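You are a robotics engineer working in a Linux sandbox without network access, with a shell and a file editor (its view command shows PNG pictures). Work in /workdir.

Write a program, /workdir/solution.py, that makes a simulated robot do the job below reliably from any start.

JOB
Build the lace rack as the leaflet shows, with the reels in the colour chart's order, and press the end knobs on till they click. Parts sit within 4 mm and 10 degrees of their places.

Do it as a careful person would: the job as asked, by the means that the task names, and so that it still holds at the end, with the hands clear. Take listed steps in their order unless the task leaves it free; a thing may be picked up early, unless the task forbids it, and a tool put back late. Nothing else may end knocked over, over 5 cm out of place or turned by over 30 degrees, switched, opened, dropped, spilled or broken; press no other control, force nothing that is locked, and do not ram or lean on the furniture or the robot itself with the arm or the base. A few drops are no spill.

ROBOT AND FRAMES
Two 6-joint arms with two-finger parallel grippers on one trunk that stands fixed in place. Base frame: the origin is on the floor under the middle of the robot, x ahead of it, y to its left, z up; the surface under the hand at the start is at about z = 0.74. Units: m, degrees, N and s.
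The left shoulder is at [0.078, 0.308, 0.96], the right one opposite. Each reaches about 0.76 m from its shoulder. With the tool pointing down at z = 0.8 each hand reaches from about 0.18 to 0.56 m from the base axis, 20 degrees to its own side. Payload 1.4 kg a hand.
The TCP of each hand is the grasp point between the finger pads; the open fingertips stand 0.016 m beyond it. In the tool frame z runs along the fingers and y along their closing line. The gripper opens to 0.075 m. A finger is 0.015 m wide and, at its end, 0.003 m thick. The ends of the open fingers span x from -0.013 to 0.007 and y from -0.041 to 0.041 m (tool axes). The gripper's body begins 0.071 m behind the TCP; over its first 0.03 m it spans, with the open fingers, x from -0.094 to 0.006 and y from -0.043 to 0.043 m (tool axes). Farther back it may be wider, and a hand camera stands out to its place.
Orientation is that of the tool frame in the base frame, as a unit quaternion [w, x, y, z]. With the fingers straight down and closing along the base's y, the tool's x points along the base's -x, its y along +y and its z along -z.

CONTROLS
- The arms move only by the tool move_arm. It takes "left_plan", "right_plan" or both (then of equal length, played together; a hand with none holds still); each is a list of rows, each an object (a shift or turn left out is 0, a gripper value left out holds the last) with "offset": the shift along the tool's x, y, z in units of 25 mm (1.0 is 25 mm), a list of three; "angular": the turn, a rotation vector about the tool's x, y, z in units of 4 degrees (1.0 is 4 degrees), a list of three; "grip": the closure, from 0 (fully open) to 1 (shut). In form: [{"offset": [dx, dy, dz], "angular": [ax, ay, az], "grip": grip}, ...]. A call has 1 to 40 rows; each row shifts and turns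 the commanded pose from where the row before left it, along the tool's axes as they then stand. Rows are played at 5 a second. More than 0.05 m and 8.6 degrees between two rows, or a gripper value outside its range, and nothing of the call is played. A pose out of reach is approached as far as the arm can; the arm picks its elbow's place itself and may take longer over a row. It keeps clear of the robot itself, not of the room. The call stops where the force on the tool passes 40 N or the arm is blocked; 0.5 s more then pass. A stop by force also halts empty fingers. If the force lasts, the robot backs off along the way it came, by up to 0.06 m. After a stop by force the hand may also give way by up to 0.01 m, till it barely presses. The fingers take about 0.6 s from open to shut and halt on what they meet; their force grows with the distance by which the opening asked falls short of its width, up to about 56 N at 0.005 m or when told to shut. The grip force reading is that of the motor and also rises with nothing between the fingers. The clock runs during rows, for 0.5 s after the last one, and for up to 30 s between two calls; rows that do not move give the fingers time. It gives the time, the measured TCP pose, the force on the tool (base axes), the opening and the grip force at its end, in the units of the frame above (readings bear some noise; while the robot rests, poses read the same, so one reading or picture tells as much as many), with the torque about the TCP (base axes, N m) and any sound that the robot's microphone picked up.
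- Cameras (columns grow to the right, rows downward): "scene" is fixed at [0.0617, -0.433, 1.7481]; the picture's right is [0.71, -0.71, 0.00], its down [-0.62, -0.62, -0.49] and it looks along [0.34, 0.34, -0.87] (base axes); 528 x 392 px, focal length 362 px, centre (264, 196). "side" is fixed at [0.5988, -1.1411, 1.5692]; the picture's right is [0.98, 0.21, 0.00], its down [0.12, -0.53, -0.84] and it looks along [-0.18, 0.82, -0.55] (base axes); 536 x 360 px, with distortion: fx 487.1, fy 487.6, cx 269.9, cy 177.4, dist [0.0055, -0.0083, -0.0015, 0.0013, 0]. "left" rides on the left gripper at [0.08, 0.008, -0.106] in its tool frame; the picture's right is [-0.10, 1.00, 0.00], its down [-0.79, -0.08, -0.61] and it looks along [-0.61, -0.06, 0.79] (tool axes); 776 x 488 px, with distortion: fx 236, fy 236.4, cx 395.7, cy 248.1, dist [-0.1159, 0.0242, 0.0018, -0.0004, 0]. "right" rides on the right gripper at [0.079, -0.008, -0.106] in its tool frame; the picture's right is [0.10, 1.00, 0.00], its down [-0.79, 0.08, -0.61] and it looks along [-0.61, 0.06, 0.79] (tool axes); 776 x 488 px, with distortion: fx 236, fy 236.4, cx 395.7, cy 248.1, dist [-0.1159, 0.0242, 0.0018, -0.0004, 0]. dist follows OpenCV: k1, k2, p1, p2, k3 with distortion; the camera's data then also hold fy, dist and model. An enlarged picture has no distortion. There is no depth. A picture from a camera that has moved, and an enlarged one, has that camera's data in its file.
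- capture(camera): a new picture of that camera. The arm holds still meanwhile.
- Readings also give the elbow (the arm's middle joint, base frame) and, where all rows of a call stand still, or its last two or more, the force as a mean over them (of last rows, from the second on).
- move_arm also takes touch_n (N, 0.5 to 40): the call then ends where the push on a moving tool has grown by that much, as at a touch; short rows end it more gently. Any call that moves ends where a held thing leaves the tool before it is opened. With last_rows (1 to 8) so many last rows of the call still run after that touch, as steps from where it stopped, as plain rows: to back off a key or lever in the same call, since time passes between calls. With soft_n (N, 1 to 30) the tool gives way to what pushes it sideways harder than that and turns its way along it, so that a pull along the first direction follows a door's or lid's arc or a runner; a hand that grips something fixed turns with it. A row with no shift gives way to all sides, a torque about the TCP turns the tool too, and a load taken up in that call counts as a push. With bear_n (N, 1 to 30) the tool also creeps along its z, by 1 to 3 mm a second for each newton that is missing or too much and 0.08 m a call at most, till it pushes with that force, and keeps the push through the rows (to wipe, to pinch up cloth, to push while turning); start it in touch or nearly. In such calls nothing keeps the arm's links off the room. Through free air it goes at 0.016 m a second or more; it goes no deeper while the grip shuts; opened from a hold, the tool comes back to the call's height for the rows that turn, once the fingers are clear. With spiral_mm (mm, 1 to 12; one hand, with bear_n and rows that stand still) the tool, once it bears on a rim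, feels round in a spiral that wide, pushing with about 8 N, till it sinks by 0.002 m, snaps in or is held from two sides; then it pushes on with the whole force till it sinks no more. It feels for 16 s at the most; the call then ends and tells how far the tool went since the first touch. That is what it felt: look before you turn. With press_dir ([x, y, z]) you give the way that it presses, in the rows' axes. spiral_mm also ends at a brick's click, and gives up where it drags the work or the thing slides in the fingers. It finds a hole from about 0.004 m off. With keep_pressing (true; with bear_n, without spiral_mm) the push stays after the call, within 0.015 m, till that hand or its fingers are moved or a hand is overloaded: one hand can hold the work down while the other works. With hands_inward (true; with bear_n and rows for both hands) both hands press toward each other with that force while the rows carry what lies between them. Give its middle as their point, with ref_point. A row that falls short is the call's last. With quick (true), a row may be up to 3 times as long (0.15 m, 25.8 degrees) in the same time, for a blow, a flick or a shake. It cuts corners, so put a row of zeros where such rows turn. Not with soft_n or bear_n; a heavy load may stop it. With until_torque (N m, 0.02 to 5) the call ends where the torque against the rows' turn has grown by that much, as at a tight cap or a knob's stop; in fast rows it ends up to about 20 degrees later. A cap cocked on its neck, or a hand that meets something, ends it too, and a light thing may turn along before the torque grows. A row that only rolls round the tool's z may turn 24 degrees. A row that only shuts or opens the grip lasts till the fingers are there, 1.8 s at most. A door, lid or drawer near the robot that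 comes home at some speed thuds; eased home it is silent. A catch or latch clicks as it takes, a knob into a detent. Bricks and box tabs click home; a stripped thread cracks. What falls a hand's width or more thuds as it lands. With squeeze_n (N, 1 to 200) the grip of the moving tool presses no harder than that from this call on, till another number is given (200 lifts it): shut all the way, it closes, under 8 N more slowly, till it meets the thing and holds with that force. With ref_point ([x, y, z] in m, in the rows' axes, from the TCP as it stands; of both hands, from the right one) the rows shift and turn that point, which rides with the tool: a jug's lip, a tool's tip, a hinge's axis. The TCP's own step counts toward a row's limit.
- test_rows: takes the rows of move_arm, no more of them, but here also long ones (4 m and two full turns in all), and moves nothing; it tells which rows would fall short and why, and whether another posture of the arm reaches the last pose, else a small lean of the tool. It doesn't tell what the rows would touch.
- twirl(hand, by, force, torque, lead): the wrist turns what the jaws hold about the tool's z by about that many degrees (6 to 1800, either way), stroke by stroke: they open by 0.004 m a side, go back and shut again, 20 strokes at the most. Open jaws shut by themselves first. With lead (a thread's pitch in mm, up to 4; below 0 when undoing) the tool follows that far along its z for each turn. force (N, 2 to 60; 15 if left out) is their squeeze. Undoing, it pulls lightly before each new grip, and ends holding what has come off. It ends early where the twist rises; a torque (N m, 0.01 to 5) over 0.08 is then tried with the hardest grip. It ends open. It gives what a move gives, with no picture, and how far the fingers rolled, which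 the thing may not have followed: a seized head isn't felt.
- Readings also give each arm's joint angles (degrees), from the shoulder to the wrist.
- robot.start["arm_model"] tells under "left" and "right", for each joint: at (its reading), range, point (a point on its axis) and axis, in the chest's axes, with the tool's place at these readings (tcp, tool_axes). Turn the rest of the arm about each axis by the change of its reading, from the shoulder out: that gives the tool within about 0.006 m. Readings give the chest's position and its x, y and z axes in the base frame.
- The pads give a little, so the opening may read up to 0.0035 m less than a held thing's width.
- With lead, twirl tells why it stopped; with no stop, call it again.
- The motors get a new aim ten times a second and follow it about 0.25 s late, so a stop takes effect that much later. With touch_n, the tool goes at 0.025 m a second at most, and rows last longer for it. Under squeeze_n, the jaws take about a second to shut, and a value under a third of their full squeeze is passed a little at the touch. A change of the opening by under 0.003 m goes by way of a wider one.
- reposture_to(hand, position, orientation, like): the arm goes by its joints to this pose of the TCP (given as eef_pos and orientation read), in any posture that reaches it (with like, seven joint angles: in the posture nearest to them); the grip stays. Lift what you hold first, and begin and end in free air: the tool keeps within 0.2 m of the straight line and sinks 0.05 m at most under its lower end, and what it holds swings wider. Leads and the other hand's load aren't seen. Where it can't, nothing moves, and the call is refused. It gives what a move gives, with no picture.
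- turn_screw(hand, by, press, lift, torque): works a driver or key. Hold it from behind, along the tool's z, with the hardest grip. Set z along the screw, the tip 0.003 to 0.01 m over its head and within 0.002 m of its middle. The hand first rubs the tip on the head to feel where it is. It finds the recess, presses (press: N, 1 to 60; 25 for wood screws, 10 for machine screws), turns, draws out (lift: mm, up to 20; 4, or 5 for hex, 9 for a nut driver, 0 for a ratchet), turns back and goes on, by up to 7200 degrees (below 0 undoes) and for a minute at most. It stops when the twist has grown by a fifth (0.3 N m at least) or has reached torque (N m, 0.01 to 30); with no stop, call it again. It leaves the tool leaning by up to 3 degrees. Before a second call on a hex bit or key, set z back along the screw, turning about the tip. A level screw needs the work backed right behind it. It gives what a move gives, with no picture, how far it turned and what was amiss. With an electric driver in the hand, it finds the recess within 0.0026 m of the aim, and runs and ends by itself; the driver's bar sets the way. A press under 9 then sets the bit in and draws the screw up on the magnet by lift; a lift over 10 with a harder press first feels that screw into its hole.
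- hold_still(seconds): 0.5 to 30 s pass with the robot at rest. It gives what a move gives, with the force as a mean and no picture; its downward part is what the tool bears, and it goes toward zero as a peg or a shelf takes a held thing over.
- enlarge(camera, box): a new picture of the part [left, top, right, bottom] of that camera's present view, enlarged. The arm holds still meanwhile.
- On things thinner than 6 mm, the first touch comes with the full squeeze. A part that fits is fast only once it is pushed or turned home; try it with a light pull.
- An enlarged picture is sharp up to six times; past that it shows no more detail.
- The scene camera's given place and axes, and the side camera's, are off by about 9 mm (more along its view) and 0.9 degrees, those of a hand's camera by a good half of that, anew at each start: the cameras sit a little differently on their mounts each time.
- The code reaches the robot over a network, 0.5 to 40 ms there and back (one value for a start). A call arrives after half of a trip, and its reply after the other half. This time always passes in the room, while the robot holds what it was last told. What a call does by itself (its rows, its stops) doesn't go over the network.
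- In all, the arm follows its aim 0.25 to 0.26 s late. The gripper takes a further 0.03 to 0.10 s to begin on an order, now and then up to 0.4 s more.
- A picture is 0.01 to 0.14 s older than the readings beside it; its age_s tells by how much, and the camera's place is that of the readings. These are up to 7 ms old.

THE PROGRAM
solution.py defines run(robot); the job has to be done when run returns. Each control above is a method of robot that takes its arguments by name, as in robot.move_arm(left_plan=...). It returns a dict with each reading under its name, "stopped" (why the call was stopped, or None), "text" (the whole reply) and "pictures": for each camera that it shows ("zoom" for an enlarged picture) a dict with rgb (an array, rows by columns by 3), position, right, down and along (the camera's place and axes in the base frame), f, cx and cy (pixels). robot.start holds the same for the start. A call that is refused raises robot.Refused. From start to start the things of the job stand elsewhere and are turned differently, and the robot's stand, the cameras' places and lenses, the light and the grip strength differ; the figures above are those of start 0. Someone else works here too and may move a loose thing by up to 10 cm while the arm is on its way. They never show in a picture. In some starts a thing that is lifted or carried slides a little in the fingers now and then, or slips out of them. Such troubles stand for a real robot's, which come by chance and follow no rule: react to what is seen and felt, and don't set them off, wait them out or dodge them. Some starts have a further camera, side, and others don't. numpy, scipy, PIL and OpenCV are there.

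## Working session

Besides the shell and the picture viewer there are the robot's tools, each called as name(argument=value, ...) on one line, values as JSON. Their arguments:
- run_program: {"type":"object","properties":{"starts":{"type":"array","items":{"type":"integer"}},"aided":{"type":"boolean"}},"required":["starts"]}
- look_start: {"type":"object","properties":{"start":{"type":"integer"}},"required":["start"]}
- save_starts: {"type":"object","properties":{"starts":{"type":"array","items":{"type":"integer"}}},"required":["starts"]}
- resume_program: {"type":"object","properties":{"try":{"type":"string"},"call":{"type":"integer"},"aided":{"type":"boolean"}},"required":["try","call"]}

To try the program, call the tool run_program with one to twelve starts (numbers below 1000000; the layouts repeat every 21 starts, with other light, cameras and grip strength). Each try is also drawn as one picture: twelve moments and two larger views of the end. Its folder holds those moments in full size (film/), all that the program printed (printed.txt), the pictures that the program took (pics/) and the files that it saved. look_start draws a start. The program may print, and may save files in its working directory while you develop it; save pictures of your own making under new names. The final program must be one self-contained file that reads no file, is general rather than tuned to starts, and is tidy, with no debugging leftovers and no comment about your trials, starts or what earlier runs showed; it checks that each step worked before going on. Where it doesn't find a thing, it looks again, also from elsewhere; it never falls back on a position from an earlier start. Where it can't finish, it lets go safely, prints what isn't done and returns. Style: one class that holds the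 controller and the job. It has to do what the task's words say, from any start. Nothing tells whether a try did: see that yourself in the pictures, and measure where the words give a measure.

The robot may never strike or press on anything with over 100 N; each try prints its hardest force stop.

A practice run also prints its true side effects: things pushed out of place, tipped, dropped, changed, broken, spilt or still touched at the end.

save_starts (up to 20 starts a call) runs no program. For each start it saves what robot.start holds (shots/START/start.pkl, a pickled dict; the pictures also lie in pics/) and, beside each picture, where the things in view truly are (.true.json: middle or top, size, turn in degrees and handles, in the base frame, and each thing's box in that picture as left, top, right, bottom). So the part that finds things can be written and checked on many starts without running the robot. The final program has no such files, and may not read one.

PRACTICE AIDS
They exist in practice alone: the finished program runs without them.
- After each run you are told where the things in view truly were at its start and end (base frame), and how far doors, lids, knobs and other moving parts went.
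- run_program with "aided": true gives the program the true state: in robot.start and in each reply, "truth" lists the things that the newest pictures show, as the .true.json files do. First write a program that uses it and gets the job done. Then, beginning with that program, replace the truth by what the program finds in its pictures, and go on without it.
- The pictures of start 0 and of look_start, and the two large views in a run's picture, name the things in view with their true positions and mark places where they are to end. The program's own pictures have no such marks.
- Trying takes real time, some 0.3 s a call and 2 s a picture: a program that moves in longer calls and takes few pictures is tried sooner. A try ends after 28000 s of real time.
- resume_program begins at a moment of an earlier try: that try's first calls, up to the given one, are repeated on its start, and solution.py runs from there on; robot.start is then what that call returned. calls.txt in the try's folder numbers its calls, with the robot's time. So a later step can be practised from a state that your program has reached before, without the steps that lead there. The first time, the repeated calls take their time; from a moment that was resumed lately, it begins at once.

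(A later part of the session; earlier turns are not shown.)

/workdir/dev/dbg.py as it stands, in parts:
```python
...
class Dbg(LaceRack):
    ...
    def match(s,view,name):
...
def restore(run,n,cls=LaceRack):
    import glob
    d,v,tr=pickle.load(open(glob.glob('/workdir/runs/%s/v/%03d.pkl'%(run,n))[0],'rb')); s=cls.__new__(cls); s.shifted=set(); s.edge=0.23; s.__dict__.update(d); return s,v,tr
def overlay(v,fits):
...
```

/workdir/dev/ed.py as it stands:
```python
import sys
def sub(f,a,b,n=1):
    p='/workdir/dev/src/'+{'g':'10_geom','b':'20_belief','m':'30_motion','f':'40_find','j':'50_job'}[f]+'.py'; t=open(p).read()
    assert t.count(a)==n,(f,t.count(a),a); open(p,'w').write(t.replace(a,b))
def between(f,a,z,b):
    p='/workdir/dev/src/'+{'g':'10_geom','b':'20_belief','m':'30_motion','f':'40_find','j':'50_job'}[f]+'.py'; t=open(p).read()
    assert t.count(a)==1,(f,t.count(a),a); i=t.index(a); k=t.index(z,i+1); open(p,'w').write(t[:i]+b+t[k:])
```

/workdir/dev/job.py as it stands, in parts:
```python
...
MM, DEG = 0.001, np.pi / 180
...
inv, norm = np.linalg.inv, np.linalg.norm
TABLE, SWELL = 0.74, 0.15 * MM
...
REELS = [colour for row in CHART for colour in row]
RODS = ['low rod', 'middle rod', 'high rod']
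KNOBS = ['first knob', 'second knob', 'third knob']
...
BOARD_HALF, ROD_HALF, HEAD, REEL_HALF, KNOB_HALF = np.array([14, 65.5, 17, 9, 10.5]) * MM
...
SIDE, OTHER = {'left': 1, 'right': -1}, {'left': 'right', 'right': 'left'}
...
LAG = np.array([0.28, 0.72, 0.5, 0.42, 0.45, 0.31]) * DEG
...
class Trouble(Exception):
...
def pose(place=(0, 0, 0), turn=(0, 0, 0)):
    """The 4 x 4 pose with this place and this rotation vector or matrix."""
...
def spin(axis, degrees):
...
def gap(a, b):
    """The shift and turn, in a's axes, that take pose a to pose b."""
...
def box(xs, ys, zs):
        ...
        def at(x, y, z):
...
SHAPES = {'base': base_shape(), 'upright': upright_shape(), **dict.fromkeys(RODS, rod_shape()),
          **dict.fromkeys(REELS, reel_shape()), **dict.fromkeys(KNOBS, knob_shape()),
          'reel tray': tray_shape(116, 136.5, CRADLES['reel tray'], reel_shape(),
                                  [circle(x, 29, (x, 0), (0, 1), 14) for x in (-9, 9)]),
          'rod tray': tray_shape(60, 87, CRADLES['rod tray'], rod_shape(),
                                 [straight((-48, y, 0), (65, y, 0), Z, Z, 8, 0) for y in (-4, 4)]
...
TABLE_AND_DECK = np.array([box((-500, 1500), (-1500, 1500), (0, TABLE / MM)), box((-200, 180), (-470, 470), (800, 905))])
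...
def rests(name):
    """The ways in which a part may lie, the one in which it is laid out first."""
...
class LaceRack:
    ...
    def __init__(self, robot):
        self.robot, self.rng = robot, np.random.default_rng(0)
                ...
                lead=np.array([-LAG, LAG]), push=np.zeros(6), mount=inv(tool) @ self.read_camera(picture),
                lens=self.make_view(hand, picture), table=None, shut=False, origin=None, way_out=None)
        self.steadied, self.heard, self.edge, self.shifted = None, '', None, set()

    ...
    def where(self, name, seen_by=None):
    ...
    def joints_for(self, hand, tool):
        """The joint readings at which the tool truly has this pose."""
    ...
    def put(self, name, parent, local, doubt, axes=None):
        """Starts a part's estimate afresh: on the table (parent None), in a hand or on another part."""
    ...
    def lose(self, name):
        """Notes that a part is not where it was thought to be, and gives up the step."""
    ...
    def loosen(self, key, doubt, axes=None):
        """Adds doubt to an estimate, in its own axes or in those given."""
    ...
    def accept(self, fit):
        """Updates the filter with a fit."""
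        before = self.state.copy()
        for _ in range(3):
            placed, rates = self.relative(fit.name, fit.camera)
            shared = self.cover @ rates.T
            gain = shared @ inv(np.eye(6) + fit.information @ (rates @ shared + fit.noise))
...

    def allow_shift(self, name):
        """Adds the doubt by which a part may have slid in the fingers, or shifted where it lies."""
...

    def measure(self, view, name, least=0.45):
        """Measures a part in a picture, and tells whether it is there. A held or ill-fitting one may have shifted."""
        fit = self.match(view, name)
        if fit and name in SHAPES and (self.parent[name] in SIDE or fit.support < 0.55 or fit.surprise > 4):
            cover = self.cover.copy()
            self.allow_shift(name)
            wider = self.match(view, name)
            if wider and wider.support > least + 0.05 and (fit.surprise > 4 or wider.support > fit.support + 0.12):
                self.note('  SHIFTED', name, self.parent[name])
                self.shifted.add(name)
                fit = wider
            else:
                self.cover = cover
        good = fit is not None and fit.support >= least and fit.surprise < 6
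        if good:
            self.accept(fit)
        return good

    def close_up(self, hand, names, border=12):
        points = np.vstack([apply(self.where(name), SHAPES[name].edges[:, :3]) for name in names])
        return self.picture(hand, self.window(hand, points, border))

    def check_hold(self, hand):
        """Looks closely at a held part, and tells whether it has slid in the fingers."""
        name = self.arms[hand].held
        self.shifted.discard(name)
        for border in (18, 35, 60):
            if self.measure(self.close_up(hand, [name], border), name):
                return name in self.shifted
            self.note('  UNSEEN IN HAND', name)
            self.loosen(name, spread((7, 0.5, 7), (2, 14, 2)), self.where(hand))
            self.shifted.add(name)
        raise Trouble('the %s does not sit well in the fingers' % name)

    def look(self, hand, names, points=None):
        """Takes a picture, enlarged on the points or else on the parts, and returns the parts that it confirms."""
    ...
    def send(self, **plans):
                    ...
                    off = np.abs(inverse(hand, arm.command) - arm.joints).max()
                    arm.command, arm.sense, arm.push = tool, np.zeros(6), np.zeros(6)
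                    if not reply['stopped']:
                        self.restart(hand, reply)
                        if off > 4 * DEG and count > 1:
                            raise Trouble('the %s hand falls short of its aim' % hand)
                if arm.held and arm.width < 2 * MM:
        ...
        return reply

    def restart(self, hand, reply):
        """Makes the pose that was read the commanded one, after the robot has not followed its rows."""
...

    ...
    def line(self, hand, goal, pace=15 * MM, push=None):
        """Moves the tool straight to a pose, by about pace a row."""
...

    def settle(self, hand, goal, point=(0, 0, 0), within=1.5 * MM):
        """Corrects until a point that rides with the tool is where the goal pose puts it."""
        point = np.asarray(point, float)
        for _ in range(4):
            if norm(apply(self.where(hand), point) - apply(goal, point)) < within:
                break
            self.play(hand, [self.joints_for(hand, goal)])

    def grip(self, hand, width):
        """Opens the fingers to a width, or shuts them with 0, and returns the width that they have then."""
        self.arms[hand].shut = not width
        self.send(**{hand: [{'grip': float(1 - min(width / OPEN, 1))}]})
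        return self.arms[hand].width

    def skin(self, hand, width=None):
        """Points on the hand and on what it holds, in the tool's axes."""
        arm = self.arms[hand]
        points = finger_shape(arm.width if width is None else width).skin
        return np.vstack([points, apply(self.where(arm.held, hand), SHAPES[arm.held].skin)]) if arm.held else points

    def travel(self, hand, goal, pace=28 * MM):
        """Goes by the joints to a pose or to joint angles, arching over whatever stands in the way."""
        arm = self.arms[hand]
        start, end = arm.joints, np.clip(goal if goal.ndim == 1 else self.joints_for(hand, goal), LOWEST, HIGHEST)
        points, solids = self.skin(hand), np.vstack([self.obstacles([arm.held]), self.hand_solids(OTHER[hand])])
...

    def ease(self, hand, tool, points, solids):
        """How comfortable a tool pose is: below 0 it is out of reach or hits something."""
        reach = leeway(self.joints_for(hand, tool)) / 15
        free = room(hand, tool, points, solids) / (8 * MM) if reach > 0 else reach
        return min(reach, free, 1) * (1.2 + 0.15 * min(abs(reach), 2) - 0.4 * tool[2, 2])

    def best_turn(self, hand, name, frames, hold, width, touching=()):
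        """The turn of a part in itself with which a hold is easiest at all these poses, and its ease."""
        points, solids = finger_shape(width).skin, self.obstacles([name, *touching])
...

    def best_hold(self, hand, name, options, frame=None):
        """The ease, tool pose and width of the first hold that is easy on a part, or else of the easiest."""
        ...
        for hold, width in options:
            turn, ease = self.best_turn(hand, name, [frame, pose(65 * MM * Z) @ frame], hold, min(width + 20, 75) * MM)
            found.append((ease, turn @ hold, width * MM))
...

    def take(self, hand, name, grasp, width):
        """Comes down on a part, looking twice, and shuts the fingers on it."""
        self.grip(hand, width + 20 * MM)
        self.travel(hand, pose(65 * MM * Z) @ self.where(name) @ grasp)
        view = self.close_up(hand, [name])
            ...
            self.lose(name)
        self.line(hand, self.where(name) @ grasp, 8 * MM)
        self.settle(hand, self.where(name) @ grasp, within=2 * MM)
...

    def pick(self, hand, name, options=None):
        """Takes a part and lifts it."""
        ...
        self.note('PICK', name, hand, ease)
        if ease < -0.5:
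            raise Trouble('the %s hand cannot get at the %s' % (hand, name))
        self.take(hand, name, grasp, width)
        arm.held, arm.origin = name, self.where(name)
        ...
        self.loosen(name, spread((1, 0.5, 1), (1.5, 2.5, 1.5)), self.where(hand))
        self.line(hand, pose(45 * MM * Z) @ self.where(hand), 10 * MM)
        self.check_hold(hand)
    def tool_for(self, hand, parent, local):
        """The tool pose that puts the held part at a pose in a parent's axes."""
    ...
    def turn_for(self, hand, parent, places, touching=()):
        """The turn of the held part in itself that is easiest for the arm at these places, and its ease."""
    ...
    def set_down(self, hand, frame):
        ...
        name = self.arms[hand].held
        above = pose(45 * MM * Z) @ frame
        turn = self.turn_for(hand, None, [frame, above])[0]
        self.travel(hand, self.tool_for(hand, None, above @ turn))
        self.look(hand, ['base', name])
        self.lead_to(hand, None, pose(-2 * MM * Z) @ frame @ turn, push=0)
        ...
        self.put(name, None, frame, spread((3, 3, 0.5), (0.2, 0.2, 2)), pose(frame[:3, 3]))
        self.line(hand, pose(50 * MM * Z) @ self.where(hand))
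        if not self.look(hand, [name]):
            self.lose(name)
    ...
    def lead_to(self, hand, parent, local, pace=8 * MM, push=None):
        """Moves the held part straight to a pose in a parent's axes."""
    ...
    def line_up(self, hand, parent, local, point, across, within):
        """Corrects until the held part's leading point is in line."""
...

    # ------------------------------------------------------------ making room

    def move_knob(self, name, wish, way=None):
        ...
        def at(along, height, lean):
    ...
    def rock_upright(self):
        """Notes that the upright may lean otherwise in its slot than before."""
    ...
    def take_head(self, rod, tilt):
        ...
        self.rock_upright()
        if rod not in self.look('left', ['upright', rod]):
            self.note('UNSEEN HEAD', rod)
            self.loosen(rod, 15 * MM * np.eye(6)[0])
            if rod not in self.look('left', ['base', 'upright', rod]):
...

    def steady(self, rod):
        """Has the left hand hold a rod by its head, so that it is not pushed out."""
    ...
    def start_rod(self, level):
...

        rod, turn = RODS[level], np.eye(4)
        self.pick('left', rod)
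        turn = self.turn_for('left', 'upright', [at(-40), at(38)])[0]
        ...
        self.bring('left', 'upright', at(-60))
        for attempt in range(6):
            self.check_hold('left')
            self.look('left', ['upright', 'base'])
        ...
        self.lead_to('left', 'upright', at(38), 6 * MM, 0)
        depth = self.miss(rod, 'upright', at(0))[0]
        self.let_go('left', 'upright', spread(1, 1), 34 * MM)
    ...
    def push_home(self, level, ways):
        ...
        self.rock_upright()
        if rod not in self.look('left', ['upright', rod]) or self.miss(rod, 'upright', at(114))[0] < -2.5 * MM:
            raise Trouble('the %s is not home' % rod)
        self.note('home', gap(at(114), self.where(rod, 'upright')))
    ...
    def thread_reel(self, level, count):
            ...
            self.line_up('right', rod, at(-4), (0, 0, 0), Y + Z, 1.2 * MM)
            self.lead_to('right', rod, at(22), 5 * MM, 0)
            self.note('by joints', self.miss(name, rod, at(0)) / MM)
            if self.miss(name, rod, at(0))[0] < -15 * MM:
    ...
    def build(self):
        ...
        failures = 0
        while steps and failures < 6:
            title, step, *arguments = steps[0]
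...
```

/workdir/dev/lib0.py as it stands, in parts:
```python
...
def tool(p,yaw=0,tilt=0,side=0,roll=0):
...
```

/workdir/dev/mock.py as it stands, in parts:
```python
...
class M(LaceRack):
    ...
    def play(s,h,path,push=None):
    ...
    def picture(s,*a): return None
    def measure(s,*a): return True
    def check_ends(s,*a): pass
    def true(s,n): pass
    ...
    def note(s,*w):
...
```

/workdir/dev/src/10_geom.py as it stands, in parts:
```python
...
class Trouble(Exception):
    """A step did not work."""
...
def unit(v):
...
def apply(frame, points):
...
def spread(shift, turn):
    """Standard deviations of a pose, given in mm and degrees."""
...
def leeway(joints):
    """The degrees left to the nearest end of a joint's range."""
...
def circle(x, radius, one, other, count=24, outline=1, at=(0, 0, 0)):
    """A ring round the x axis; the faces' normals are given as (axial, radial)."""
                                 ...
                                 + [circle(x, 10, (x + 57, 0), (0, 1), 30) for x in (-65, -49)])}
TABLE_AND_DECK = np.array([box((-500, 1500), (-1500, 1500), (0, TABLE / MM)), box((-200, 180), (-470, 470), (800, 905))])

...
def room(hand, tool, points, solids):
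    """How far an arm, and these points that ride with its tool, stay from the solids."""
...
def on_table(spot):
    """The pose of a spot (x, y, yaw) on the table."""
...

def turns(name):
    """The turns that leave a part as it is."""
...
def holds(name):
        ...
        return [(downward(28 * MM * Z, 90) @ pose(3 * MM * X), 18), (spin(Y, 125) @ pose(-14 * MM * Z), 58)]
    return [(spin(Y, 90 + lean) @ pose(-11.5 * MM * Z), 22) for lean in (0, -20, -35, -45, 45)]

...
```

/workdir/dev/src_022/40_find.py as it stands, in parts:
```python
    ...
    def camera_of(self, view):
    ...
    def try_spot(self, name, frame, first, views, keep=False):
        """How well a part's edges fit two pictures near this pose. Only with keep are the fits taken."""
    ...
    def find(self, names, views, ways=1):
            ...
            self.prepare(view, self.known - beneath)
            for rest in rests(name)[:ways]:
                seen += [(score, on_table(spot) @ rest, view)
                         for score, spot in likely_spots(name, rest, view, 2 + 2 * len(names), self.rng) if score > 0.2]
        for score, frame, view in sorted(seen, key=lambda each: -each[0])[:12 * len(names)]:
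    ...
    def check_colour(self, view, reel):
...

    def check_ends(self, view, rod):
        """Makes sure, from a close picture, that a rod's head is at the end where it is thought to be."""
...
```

View /workdir/pics/m.png

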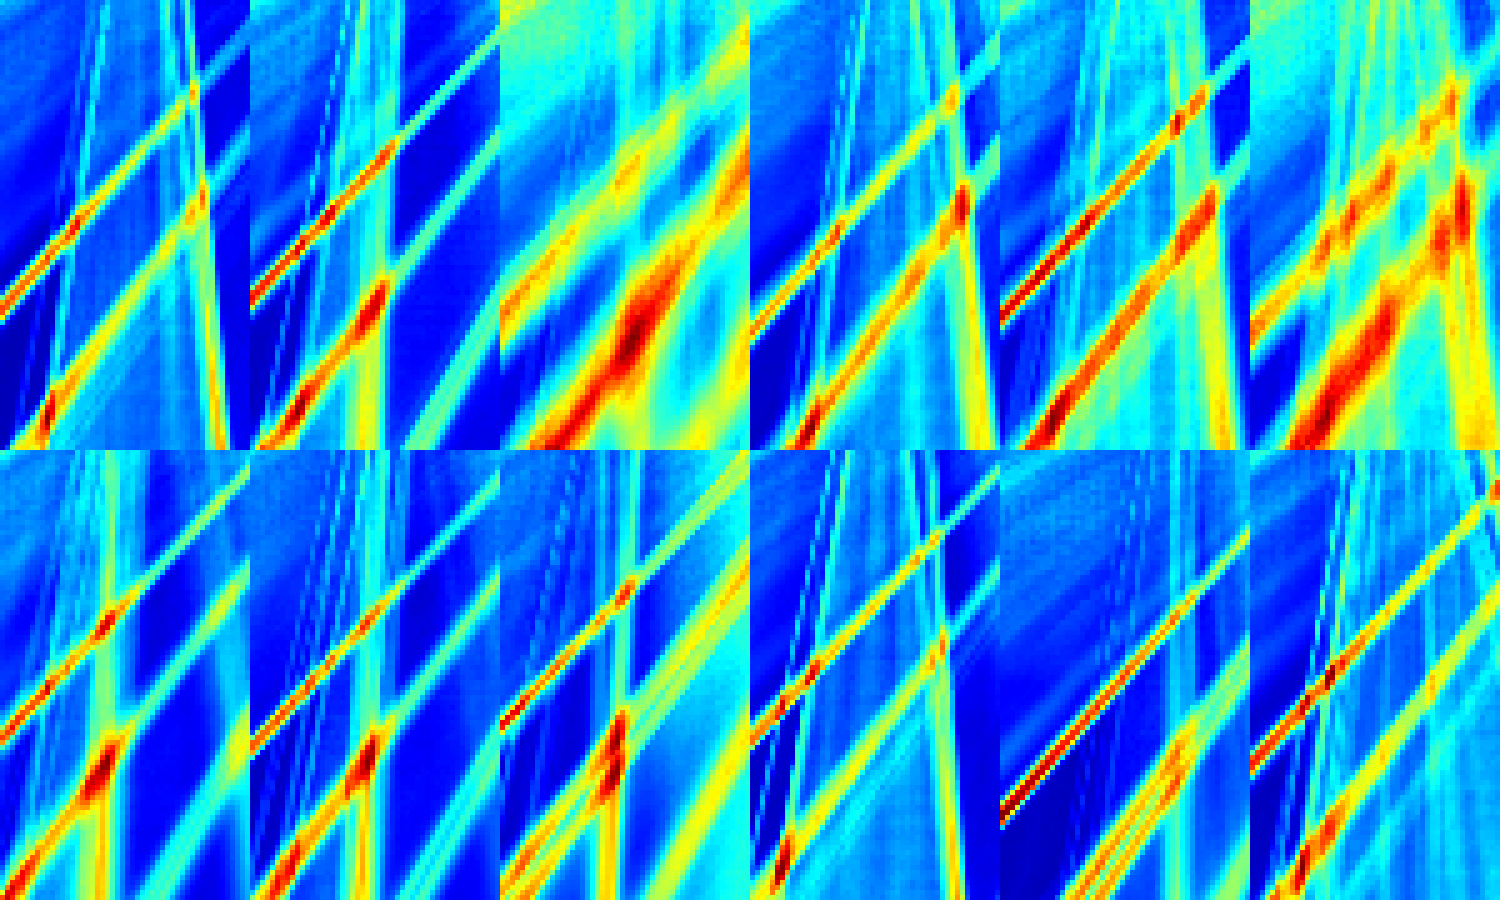

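```bash
cd /workdir/dev; for r in ../runs/0{2[0-2],19}_start*; do st=${r##*start}; echo -n "$((st%21)): "; grep -E "candidate .*knob" $r/trace.txt 2>/dev/null | awk '$6>1.85{gsub(/[\[\]]/," "); k=int($7/25)" "int($8/25); if(!(k in s)){s[k]=1; printf "(%d,%d) ",$7,$8}}'; grep -m1 " edge" $r/trace.txt | awk '{printf "edge %s",$4}'; echo; done 2>/dev/null | sort -n | cut -c1-150
cat > d2.py <<'EOF'
from dbg import *
import job
s,v,tr=restore('022_start137',193); s.state[:]=0; s.known=set()
job.TABLE_AND_DECK[1]=box((-200,188),(-470,470),(790,885))
for x in (175,190,205,220,240):
  for y in (-60,55,150,300,420):
    F=pose((x*MM,y*MM,TABLE))@rests('first knob')[0]; out=[]
    for hand in SIDE:
        out.append(hand[0]+' '+' '.join('%5.1f'%s.best_hold(hand,'first knob',[(spin(Y,90+l)@pose(-11.5*MM*Z),22)],F)[0] for l in (0,-20,-35,-45,-55,20,30,38)))
    print(x,'%4d'%y,' | '.join(out))
EOF
python3 d2.py
```

```text
0: (314,279) (620,377) (551,578) (757,103) (325,-97) (674,-127) (270,-173) 
0: (315,279) (619,377) (548,581) (550,584) (690,127) edge 0.2350
1: (251,489) (563,351) (495,320) edge 0.1900
2: (269,163) (267,111) (269,439) edge 0.2100
3: 
3: 
3: 
3: 
3: 
3: 
4: (371,476) (533,267) (311,397) 
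4: (529,269) (365,476) (306,396) edge 0.2400
5: (408,279) (420,406) (326,341) edge 0.2400
6: (342,326) (409,411) (454,312) edge 0.2450
7: (375,305) (374,306) (338,480) (546,84) (277,-145) 
7: (375,307) (339,481) (546,86) (339,349) edge 0.1850
8: (298,64) (273,409) (304,478) edge 0.1900
9: (455,235) (346,100) (420,458) edge 0.1850
10: (345,160) (275,143) (274,143) (310,-152) edge 0.2300
11: (270,335) (208,53) edge 0.2150
12: (352,128) (481,301) (410,376) 
12: (352,130) (482,300) (410,376) edge 0.2900
175  -60 l  -0.2  -0.3  -0.2  -0.5  -0.2  -0.1  -0.4  -0.3 | r  -0.2  -0.6  -0.9  -0.7  -0.7  -0.1  -1.1  -0.7
175   55 l  -0.3  -0.7  -0.9  -0.6  -0.7  -0.2  -1.2  -0.9 | r  -0.2  -0.2  -0.2  -0.5  -0.3  -0.1  -0.3  -0.2
175  150 l  -0.1  -0.0  -0.2  -0.4  -0.2  -0.8  -0.4  -0.1 | r  -0.6  -0.4  -0.2  -1.8  -1.0  -0.2  -1.2  -1.1
175  300 l  -1.0  -0.7  -0.6  -0.9  -1.4  -0.8  -0.6  -0.0 | r  -1.2  -1.1  -1.1  -1.1  -1.0  -1.1  -0.9  -0.4
175  420 l  -0.7  -0.8  -0.6  -0.2  -0.4  -0.7  -0.4  -0.1 | r  -1.2  -1.1  -1.1  -1.1  -1.0  -1.1  -1.1  -1.1
190  -60 l  -0.0  -0.0  -1.0  -0.7  -0.4  -0.4  -0.1  -0.6 | r  -0.7  -0.3  -0.2  -0.0  -0.3  -0.8  -0.2  -0.4
190   55 l  -0.7  -0.3  -0.1  -0.4  -0.3  -0.7  -0.2  -0.5 | r  -0.0  -0.0  -1.1  -0.7  -0.5  -0.3  -0.1  -0.5
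190  150 l  -0.4  -0.2  -0.8  -0.1  -0.1  -1.0  -0.4  -0.1 | r  -0.6  -0.4  -0.2  -2.1  -1.1  -0.2  -0.0  -0.3
190  300 l  -1.0  -0.6  -0.8  -0.6  -0.9  -0.6  -0.5  -0.6 | r  -1.2  -1.1  -1.1  -1.1  -1.0  -1.1  -0.7  -0.0
190  420 l  -0.2  -0.0  -0.3  -0.1  -0.4  -0.7  -0.5  -0.2 | r  -1.2  -1.1  -1.1  -1.1  -1.0  -1.1  -1.1  -1.1
205  -60 l  -0.2  -0.2  -0.1  -0.5  -0.2  -0.2   0.5   0.7 | r  -0.8  -0.2  -0.2  -0.0  -0.2  -0.9   0.5   0.7
205   55 l  -0.9  -0.0  -0.2  -0.0  -0.1  -1.0   0.5   0.7 | r  -0.3  -0.2  -0.2  -0.5  -0.2  -0.1   0.5   0.7
205  150 l  -0.1  -0.7  -0.1  -0.2  -0.5  -0.6   0.5   0.7 | r  -0.4  -0.2  -1.0  -0.7  -0.8  -0.5   0.4   0.4
205  300 l  -1.1  -0.5  -0.5  -0.1  -0.7  -0.9   0.5   0.7 | r  -1.2  -1.1  -1.1  -1.1  -1.0  -1.1  -1.1  -0.2
205  420 l  -0.4  -0.3  -0.9  -0.1  -0.4  -0.7   0.5   0.7 | r  -1.2  -1.1  -1.1  -1.1  -1.0  -1.1  -1.1  -1.1
220  -60 l  -0.5  -0.4  -0.3   0.0  -0.9  -1.0   0.5   0.7 | r  -0.2  -0.5  -0.7  -0.5  -0.2  -0.3   0.5   0.7
220   55 l  -0.1  -0.4  -0.6  -0.4  -0.3  -0.2   0.5   0.7 | r  -0.5  -0.5  -0.4  -0.0  -1.0  -1.0   0.5   0.7
220  150 l  -0.3  -0.6  -0.3  -0.4  -0.1  -0.8   0.5   0.7 | r  -0.1  -1.0  -1.0   0.6  -0.6  -0.7   0.5   0.7
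220  300 l  -0.7  -0.4  -0.3  -0.7  -0.3  -0.6   0.5   0.7 | r  -1.2  -1.1  -1.1  -1.1  -1.0  -1.1  -1.1  -0.4
220  420 l  -0.2  -0.6  -0.1  -0.3  -0.6  -0.6   0.5   0.7 | r  -1.2  -1.1  -1.1  -1.1  -1.0  -1.1  -1.1  -1.1
240  -60 l   0.7   0.7   0.7   0.7  -0.8   0.6   0.8   0.7 | r   0.7   0.7   0.6   0.7  -0.2   1.0   0.8   0.7
240   55 l   0.7   0.7   0.6   0.7  -0.3   1.0   0.8   0.7 | r   0.7   0.7   0.7   0.7  -0.8   0.6   0.8   0.7
240  150 l   0.7   0.6   0.3   0.6  -0.1   1.0   0.8   0.7 | r  -0.3   0.7   0.7   0.7  -1.4   0.5   0.8   0.7
240  300 l   0.6   0.5  -0.0  -0.3  -0.7   1.0   0.8   0.7 | r  -1.2  -1.1   0.6   0.7  -1.0  -1.1  -1.1  -0.7
240  420 l   0.8   0.6   0.2   0.6  -0.3   1.0   0.8   0.7 | r  -1.2  -1.1  -1.1  -1.1  -1.0  -1.1  -1.1  -1.1
```

```bash
cd /workdir/dev; cat > e1.py <<'EOF'
from ed import *
# deck, approach, knob holds
sub('g',"box((-200, 180), (-470, 470), (800, 905))])","box((-200, 188), (-470, 470), (790, 880))])")
sub('g','''def turns(name):''','''def above(frame, height):
    """A part's pose lifted by so much; next to the robot's deck it is also drawn out from under that."""
    return pose(height * (Z + X * np.clip((0.25 - frame[0, 3]) / 0.04, 0, 1))) @ frame


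def turns(name):''')
sub('g',"for lean in (0, -20, -35, -45, 45)]","for lean in (0, -20, -35, -45, 20, 38, 42)]")
# measuring
between('b','    def measure(','    def close_up','''    def measure(self, view, name, least=0.45):
        """Measures a part in a picture, and tells whether it is there. A held or ill-fitting one may have shifted."""
        fit = self.match(view, name)
        if not fit:
            return False
        support, parent = fit.support * (fit.surprise < 4), self.parent.get(name)
        # Seen along the fingers, the tip of a held rod is easily mistaken for an edge behind it.
        if name in SHAPES and (support < 0.55 or parent in SIDE) and not (name in RODS and parent == view.hand):
            cover, rays = self.cover.copy(), unit(apply(self.where(name, fit.camera), SHAPES[name].skin))
            self.allow_shift(name)
            wider = self.match(view, name) or fit
            aside = norm(np.cross(rays, apply(wider.pose, SHAPES[name].skin)), axis=1).max()
            if wider.support > max(least + 0.05, support + 0.14) and (aside > 1.5 * MM or support < least):
                self.note('  SHIFTED', name, parent)
                fit = wider
            else:
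                self.cover = cover
        good = fit.support >= least and fit.surprise < 6
        if good:
            self.accept(fit)
        return good

''')
between('b','    def check_hold(','    def look(','''    def check_hold(self, hand):
        """Looks closely at a held part, which may have slid in the fingers."""
        name = self.arms[hand].held
        for border in (18, 35, 60):
            if self.measure(self.close_up(hand, [name], border), name):
                return
            self.note('  UNSEEN IN HAND', name)
            self.loosen(name, spread((7, 0.5, 7), (2, 14, 2)), self.where(hand))
        raise Trouble('the %s does not sit well in the fingers' % name)

''')
sub('b',"self.steadied, self.heard, self.edge, self.shifted = None, '', None, set()","self.steadied, self.heard, self.edge = None, '', None")
sub('b',"origin=None, way_out=None)","origin=None, way_out=None, blocked=[])")
# motion
sub('m',"""                    arm.command, arm.sense, arm.push = tool, np.zeros(6), np.zeros(6)
                    if not reply['stopped']:
""","""                    arm.command, arm.sense, arm.push = tool, np.zeros(6), np.zeros(6)
                    if reply['stopped']:
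                        self.avoid(hand)
                    else:
""")
sub('m','''    def restart(self''','''    def avoid(self, hand):
        """Notes that a hand has run into something, so that it comes otherwise next time."""
        self.arms[hand].blocked.append(self.where(hand))
        self.arms[hand].lead = np.array([-LAG, LAG])

    def restart(self''')
between('m','    def settle(','    def grip(','''    def settle(self, hand, goal, within=1.5 * MM):
        """Corrects until the tool is at its goal, but does not press on what holds it back."""
        miss = np.inf
        for _ in range(4):
            before, miss = miss, norm(gap(self.where(hand), goal)[:3])
            if miss < within:
                break
            if miss > max(0.8 * before, 6 * MM):
                self.avoid(hand)
                raise Trouble('something holds the %s hand back' % hand)
            self.play(hand, [self.joints_for(hand, goal)])

''')
# finding
sub('f',"""            for rest in rests(name)[:ways]:
                seen += [(score, on_table(spot) @ rest, view)
""","""            for way, rest in enumerate(rests(name)[:ways]):
                seen += [(score - 0.2 * way * (name in KNOBS), on_table(spot) @ rest, view)
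""")
t=open('src/40_find.py').read(); i=t.index('    def check_ends(')
open('src/40_find.py','w').write(t[:i]+'''    def check_lie(self, view, name, others):
        """Makes sure, from a close picture, that a part does not lie in one of these other poses."""
        view.camera = self.camera_of(view)
        tried = [self.try_spot(name, frame, view, [view]) for frame in [self.where(name), *others]]
        support, fitted = max(tried, key=lambda each: each[0])
        self.note('  lies', tried[0][0], support)
        if support > max(tried[0][0], 0.52):
            self.put(name, None, fitted, spread((3, 3, 1), (0.2, 0.2, 2)), pose(fitted[:3, 3]))
            raise Trouble('the %s lies otherwise than it seemed' % name)
''')
# taking
between('j','    def ease(','    def best_turn','''    def ease(self, hand, tool, points, solids):
        """How comfortable a tool pose is: below 0 it is out of reach or hits something."""
        reach = leeway(self.joints_for(hand, tool)) / 15
        free = room(hand, tool, points, solids) / (8 * MM) if reach > -0.6 else reach
        tried = sum(norm(gap(tool, stop) * [1, 1, 1, 0.3, 0.3, 0.3]) < 0.09 for stop in self.arms[hand].blocked)
        return min(reach, free, 1) * (1.2 + 0.15 * min(abs(reach), 2) - 0.4 * tool[2, 2]) - 0.4 * tried

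''')
sub('j',"[frame, pose(65 * MM * Z) @ frame], hold","[frame, above(frame, 65 * MM)], hold")
between('j',"        self.travel(hand, pose(65 * MM * Z) @ self.where(name) @ grasp)","        self.line(hand, self.where(name) @ grasp, 8 * MM)",'''        self.travel(hand, above(self.where(name), 65 * MM) @ grasp)
        view = self.close_up(hand, [name])
        if name in RODS:
            self.check_lie(view, name, [self.where(name) @ spin(Z, 180)])
        if not self.measure(view, name):
            if name in KNOBS + REELS:
                self.check_lie(view, name, [on_table((*self.where(name)[:2, 3], yaw * DEG)) @ rest
                                            for rest in rests(name) for yaw in range(0, 360, 20)])
            self.look_wider(hand, name)
        elif name in REELS:
            self.check_colour(view, name)
        self.line(hand, above(self.where(name), 25 * MM) @ grasp)
        if not self.look(hand, [name]):
            self.look_wider(hand, name)
''')
sub('j','''    def take(self, hand''','''    def look_wider(self, hand, name):
        """Looks once more for a part that has not shown at its place, and else counts it as lost."""
        self.note('  LOOK WIDER', name)
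        self.allow_shift(name)
        view = self.close_up(hand, [name], 30)
        if not self.measure(view, name, 0.5):
            self.lose(name)
        if name in REELS:
            self.check_colour(view, name)

    def take(self, hand''')
sub('j',"self.line(hand, pose(45 * MM * Z) @ self.where(hand), 10 * MM)","self.line(hand, above(self.where(name), 45 * MM) @ self.where(hand, name), 10 * MM)")
sub('j',"""        above = pose(45 * MM * Z) @ frame
        turn = self.turn_for(hand, None, [frame, above])[0]
        self.travel(hand, self.tool_for(hand, None, above @ turn))
""","""        turn = self.turn_for(hand, None, [frame, above(frame, 45 * MM)])[0]
        self.travel(hand, self.tool_for(hand, None, above(frame, 45 * MM) @ turn))
""")
sub('j',"self.line(hand, pose(50 * MM * Z) @ self.where(hand))\n","self.line(hand, above(frame, 50 * MM) @ self.where(hand, name))\n")
sub('j',"""        if ease < -0.5:
            raise Trouble(""","""        if ease < -0.5:
            self.known.discard(name)
            raise Trouble(""")
sub('j','''    # ------------------------------------------------------------ making room
''','''    def circle(self, hand, parent, local, radii):
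        """Leads the held part once round a pose for each radius in mm, across the parent's x axis."""
        tools = [self.tool_for(hand, parent, pose(radius * MM * np.array([0, np.cos(angle), np.sin(angle)])) @ local)
                 for radius in radii for angle in np.arange(10) * np.pi / 5]
        self.play(hand, [self.joints_for(hand, tool) for tool in tools], 0)

    def feel_in(self, hand, parent, at, depth, point=(0, 0, 0)):
        """Pushes the held part lightly to a depth in mm, and tells whether it gets there.

        Where it meets a rim instead, it feels round on that in ever wider circles.
        """
        name, found, short = self.arms[hand].held, np.zeros(3), 0
        for radius in (0, 3, 4.5, 6, 7.5, 9):
            if radius:
                self.circle(hand, parent, at(depth - short + 6), [radius])
                found = self.miss(name, parent, at(0), point) * (Y + Z)
            self.lead_to(hand, parent, pose(found) @ at(depth), 4 * MM, 0)
            short = abs(self.miss(name, parent, at(depth), point)[0]) / MM
            self.note('by joints', depth, radius, found / MM, self.miss(name, parent, at(0), point) / MM)
            if short < 5:
                self.local[name] = self.local[name] @ pose(-found @ at(0)[:3, :3])
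                return True
        return False

    # ------------------------------------------------------------ making room
''')
# rods
between('j',"        if rod not in self.look('left', ['upright', rod]):\n","    def steady(",'''        seen = rod in self.look('left', ['upright', rod])
        if not seen:
            self.note('UNSEEN HEAD', rod)
            cover = self.cover.copy()
            self.loosen(rod, 15 * MM * np.eye(6)[0])
            seen = self.measure(self.close_up('left', [rod], 30), rod, 0.55)
            if not seen:
                self.cover = cover
        self.line('left', self.where(rod) @ grasp, 8 * MM)
        self.settle('left', self.where(rod) @ grasp)
        self.note('head', gap(self.where(rod) @ grasp, self.where('left')))
        if abs(self.grip('left', 0) - 19 * MM) > 4 * MM:
            self.note('BAD WIDTH', self.arms['left'].width)
            if not seen and self.where(rod, 'upright')[0, 3] < 0:
                self.lose(rod)
            raise Trouble('the fingers missed the head of the %s' % rod)

''')
between('j',"        for attempt in range(6):\n","        depth = self.miss(rod, 'upright', at(0))[0]",'''        for _ in range(4):
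            self.check_hold('left')
            self.look('left', ['upright', 'base'])
            self.note('tip', self.miss(rod, 'upright', at(0), tip) / MM)
            self.look('right', ['upright', 'base'])
            self.look('right', [rod])
            self.note('tip', self.miss(rod, 'upright', at(0), tip) / MM)
            self.lead_to('left', 'upright', at(-12))
            self.look('left', ['upright', 'base'])
            self.note('tip', self.miss(rod, 'upright', at(0), tip) / MM)
            self.line_up('left', 'upright', at(-4), tip, Y + Z, 1.2 * MM)
            if all(self.feel_in('left', 'upright', at, depth, tip) for depth in (20, 38)):
                break
            self.note('MISSED HOLE')
            self.lead_to('left', 'upright', at(-12), push=0)
            self.lead_to('left', 'upright', at(-60))
            self.loosen(rod, spread((1.5, 0.5, 2), (0, 2, 0.5)), self.where('left'))
            self.rock_upright()
        else:
            raise Trouble('the %s does not go into its hole' % rod)
''')
sub('j',"        rod, turn = RODS[level], np.eye(4)\n        self.pick('left', rod)","        rod, tip, turn = RODS[level], ROD_HALF * X, np.eye(4)\n        self.pick('left', rod)")
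sub('j',"""        if rod not in self.look('left', ['upright', rod]) or self.miss(rod, 'upright', at(114))[0] < -2.5 * MM:
""","""        self.look('left', ['upright', rod])
        if self.miss(rod, 'upright', at(114))[0] < -2.5 * MM:
""")
between('j',"            self.lead_to('right', rod, at(22), 5 * MM, 0)\n","        else:\n",'''            if self.feel_in('right', rod, at, 22):
                break
            self.note('MISSED ROD')
            self.lead_to('right', rod, at(-25), push=0)
''')
sub('j',"""        for _ in range(4):
            self.check_hold('right')
            self.rock_upright()""","""        for _ in range(3):
            self.check_hold('right')
            self.rock_upright()""")
sub('j',"while steps and failures < 6:","while steps and failures < 8:")
EOF
python3 e1.py && python3 build.py; sed -i 's/def check_ends(s,\*a)/def check_lie(s,*a)/' mock.py; sed -i 's/s.__dict__.update(d); return s,v,tr/s.__dict__.update(d); [a.__dict__.setdefault("blocked",[]) for a in s.arms.values()]; return s,v,tr/' dbg.py; sed -i '/job.TABLE_AND_DECK/d; s/(0,-20,-35,-45,-55,20,30,38)/(0,-20,-35,-45,20,38,42)/' d2.py;  python3 d2.py; grep -E "is not home" -B8 ../runs/022_start13[01]/trace.txt | cut -c22-170
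```

```text
175  -60 l  -1.5  -1.4  -2.5  -2.2  -2.1  -1.0  -0.1 | r  -1.5  -1.8  -2.1  -1.2  -1.6  -0.3   0.7
175   55 l  -1.6  -1.8  -3.2  -1.2  -1.7  -0.3   0.7 | r  -1.5  -1.4  -2.5  -2.2  -2.1  -0.8  -0.0
175  150 l  -2.2  -1.7  -1.3  -1.0  -1.4  -0.3   0.7 | r  -2.1  -1.8  -2.3  -2.2  -1.5  -1.3  -0.7
175  300 l  -1.2  -1.2  -1.2  -2.1  -2.1  -0.3   0.7 | r  -1.2  -1.1  -1.1  -1.1  -1.1  -1.1  -1.1
175  420 l  -1.1  -1.0  -1.5  -1.5  -1.3  -0.3   0.7 | r  -1.2  -1.1  -1.1  -1.1  -1.1  -1.1  -1.1
190  -60 l  -1.2  -1.1  -2.0  -2.1  -1.8   0.7   0.7 | r  -1.1  -1.4  -2.3  -1.2  -1.2   0.7   0.7
190   55 l  -1.2  -1.5  -2.3  -2.1  -1.4   0.7   0.7 | r  -1.2  -1.1  -2.0  -2.2  -1.8   0.7   0.7
190  150 l  -1.8  -1.3  -1.4  -1.3  -1.0   0.7   0.7 | r  -1.8  -1.5  -2.1  -2.6  -1.2   0.5   0.7
190  300 l  -1.0  -1.0  -1.8  -1.6  -2.1   0.7   0.7 | r  -1.2  -1.1  -1.1  -1.1  -1.1  -1.1  -1.1
190  420 l  -2.1  -1.8  -1.1  -1.2  -1.1   0.7   0.7 | r  -1.2  -1.1  -1.1  -1.1  -1.1  -1.1  -1.1
205  -60 l  -2.3  -2.1  -2.2  -1.5  -1.5   0.7   0.7 | r  -2.2  -1.1  -2.4  -2.1  -2.2   0.7   0.7
205   55 l  -2.3  -1.2  -2.5  -2.1  -1.0   0.7   0.7 | r  -2.3  -2.1  -2.2  -1.5  -1.5   0.7   0.7
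205  150 l  -1.4  -2.1  -1.0  -1.6  -1.2   0.7   0.7 | r  -1.6  -1.3  -2.0  -1.8  -1.0   0.7   0.7
205  300 l  -1.1  -1.1  -1.5  -1.1  -2.1   0.7   0.7 | r  -1.2  -1.1  -1.1  -1.1  -1.1  -1.1  -1.1
205  420 l  -1.8  -1.4  -1.2  -1.2  -1.3   0.7   0.7 | r  -1.2  -1.1  -1.1  -1.1  -1.1  -1.1  -1.1
220  -60 l  -2.0  -1.9  -1.0  -0.0  -0.0   0.7   0.7 | r  -1.8  -2.0  -2.1  -1.2  -0.0   0.7   0.7
220   55 l  -1.9  -2.0  -2.2  -1.1  -0.0   0.7   0.7 | r  -2.0  -1.8  -1.0  -0.0  -0.0   0.7   0.7
220  150 l  -1.1  -1.7  -1.0  -1.2  -0.0   0.7   0.7 | r  -1.4  -1.1  -2.0  -0.0  -0.0   0.7   0.7
220  300 l  -2.0  -1.0  -1.3  -1.7  -0.0   0.7   0.7 | r  -1.2  -1.1  -1.1  -1.1  -1.1  -1.1  -1.1
220  420 l  -1.5  -1.0  -1.2  -1.2  -0.0   0.7   0.7 | r  -1.2  -1.1  -1.1  -1.1  -1.1  -1.1  -1.1
240  -60 l   0.7   0.7   0.7   0.7   0.6   0.7   0.7 | r   0.7   0.7   0.6   0.7   1.0   0.7   0.7
240   55 l   0.7   0.7   0.6   0.7   1.0   0.7   0.7 | r   0.7   0.7   0.7   0.7   0.6   0.7   0.7
240  150 l   0.7   0.6   0.3   0.6   1.0   0.7   0.7 | r  -1.1   0.7   0.7   0.7   0.5   0.7   0.7
240  300 l   0.6   0.5  -0.0  -1.2   1.0   0.7   0.7 | r  -1.2  -1.1  -0.7   0.7  -1.1  -1.1  -1.1
240  420 l   0.8   0.6   0.2   0.6   1.0   0.7   0.7 | r  -1.2  -1.1  -1.1  -1.1  -1.1  -1.1  -1.1
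trace.txt-  226 131   >> ['head pan, tilt: [9.1, 61.9]']
trace.txt-  226 131 pushed 114 [-0.6 -1.   0.5  0.2 -0.3  0.1] [-0.7, -0.5, -3.2]
trace.txt-  227 132   >> ['head pan, tilt: [9.1, 61.9]']
trace.txt-  227 132 pushed 114 [-2.6 -1.2 -0.3  0.4 -0.5  0.4] [-0.4, -1.6, -2.7]
trace.txt-  228 133   >> ['head pan, tilt: [9.1, 61.9]']
trace.txt-  229 134   >> ['head pan, tilt: [9.1, 61.9]']
trace.txt-  229 135    pic 45 left z1.0 upright n 102 sup 0.72 sur 0.7 [-0.4  0.5  0.3  0.1  0.  -0.2]
trace.txt-  229 135    pic 45 left z1.0 low rod n 74 sup 0.64 sur 1.1 [-0.4  0.5 -0.4  0.   0.4 -0.1]
trace.txt:  229 135 TROUBLE the low rod is not home

trace.txt-  243 135 head [-0.3 -0.1  0.9 -0.2  0.3  0. ]
trace.txt-  245 137 pushed 41.0106 [-1.6  0.4 -0.3 -0.   0.1  0.3] [3.1, 2.6, -1.4]
trace.txt-  247 138 pushed 110 [-2.5 -0.4 -0.7 -0.2 -0.3  0.1] [3.1, 2.3, -2.5]
trace.txt-  248 139 pushed 115 [-1.3  0.4 -0.1 -0.   0.1  0.4] [4.0, 0.8, -3.2]
trace.txt-  249 140 pushed 114 [ 1.2  0.6  0.9 -0.1  0.2  0.4] [4.2, 2.6, -2.9]
trace.txt-  250 141 pushed 114 [-1.6  0.  -0.2 -0.1 -0.1  0.1] [-2.1, -1.3, -1.0]
trace.txt-  252 144    pic 46 left z1.0 upright n 109 sup 0.83 sur 0.5 [-0.3  0.2  0.5 -0.   0.2  0. ]
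trace.txt-  252 144    pic 46 left z1.0 low rod n 72 sup 0.58 sur 1.0 [-1.3 -0.3 -0.6  0.   0.8  0. ]
trace.txt:  252 144 TROUBLE the low rod is not home
```

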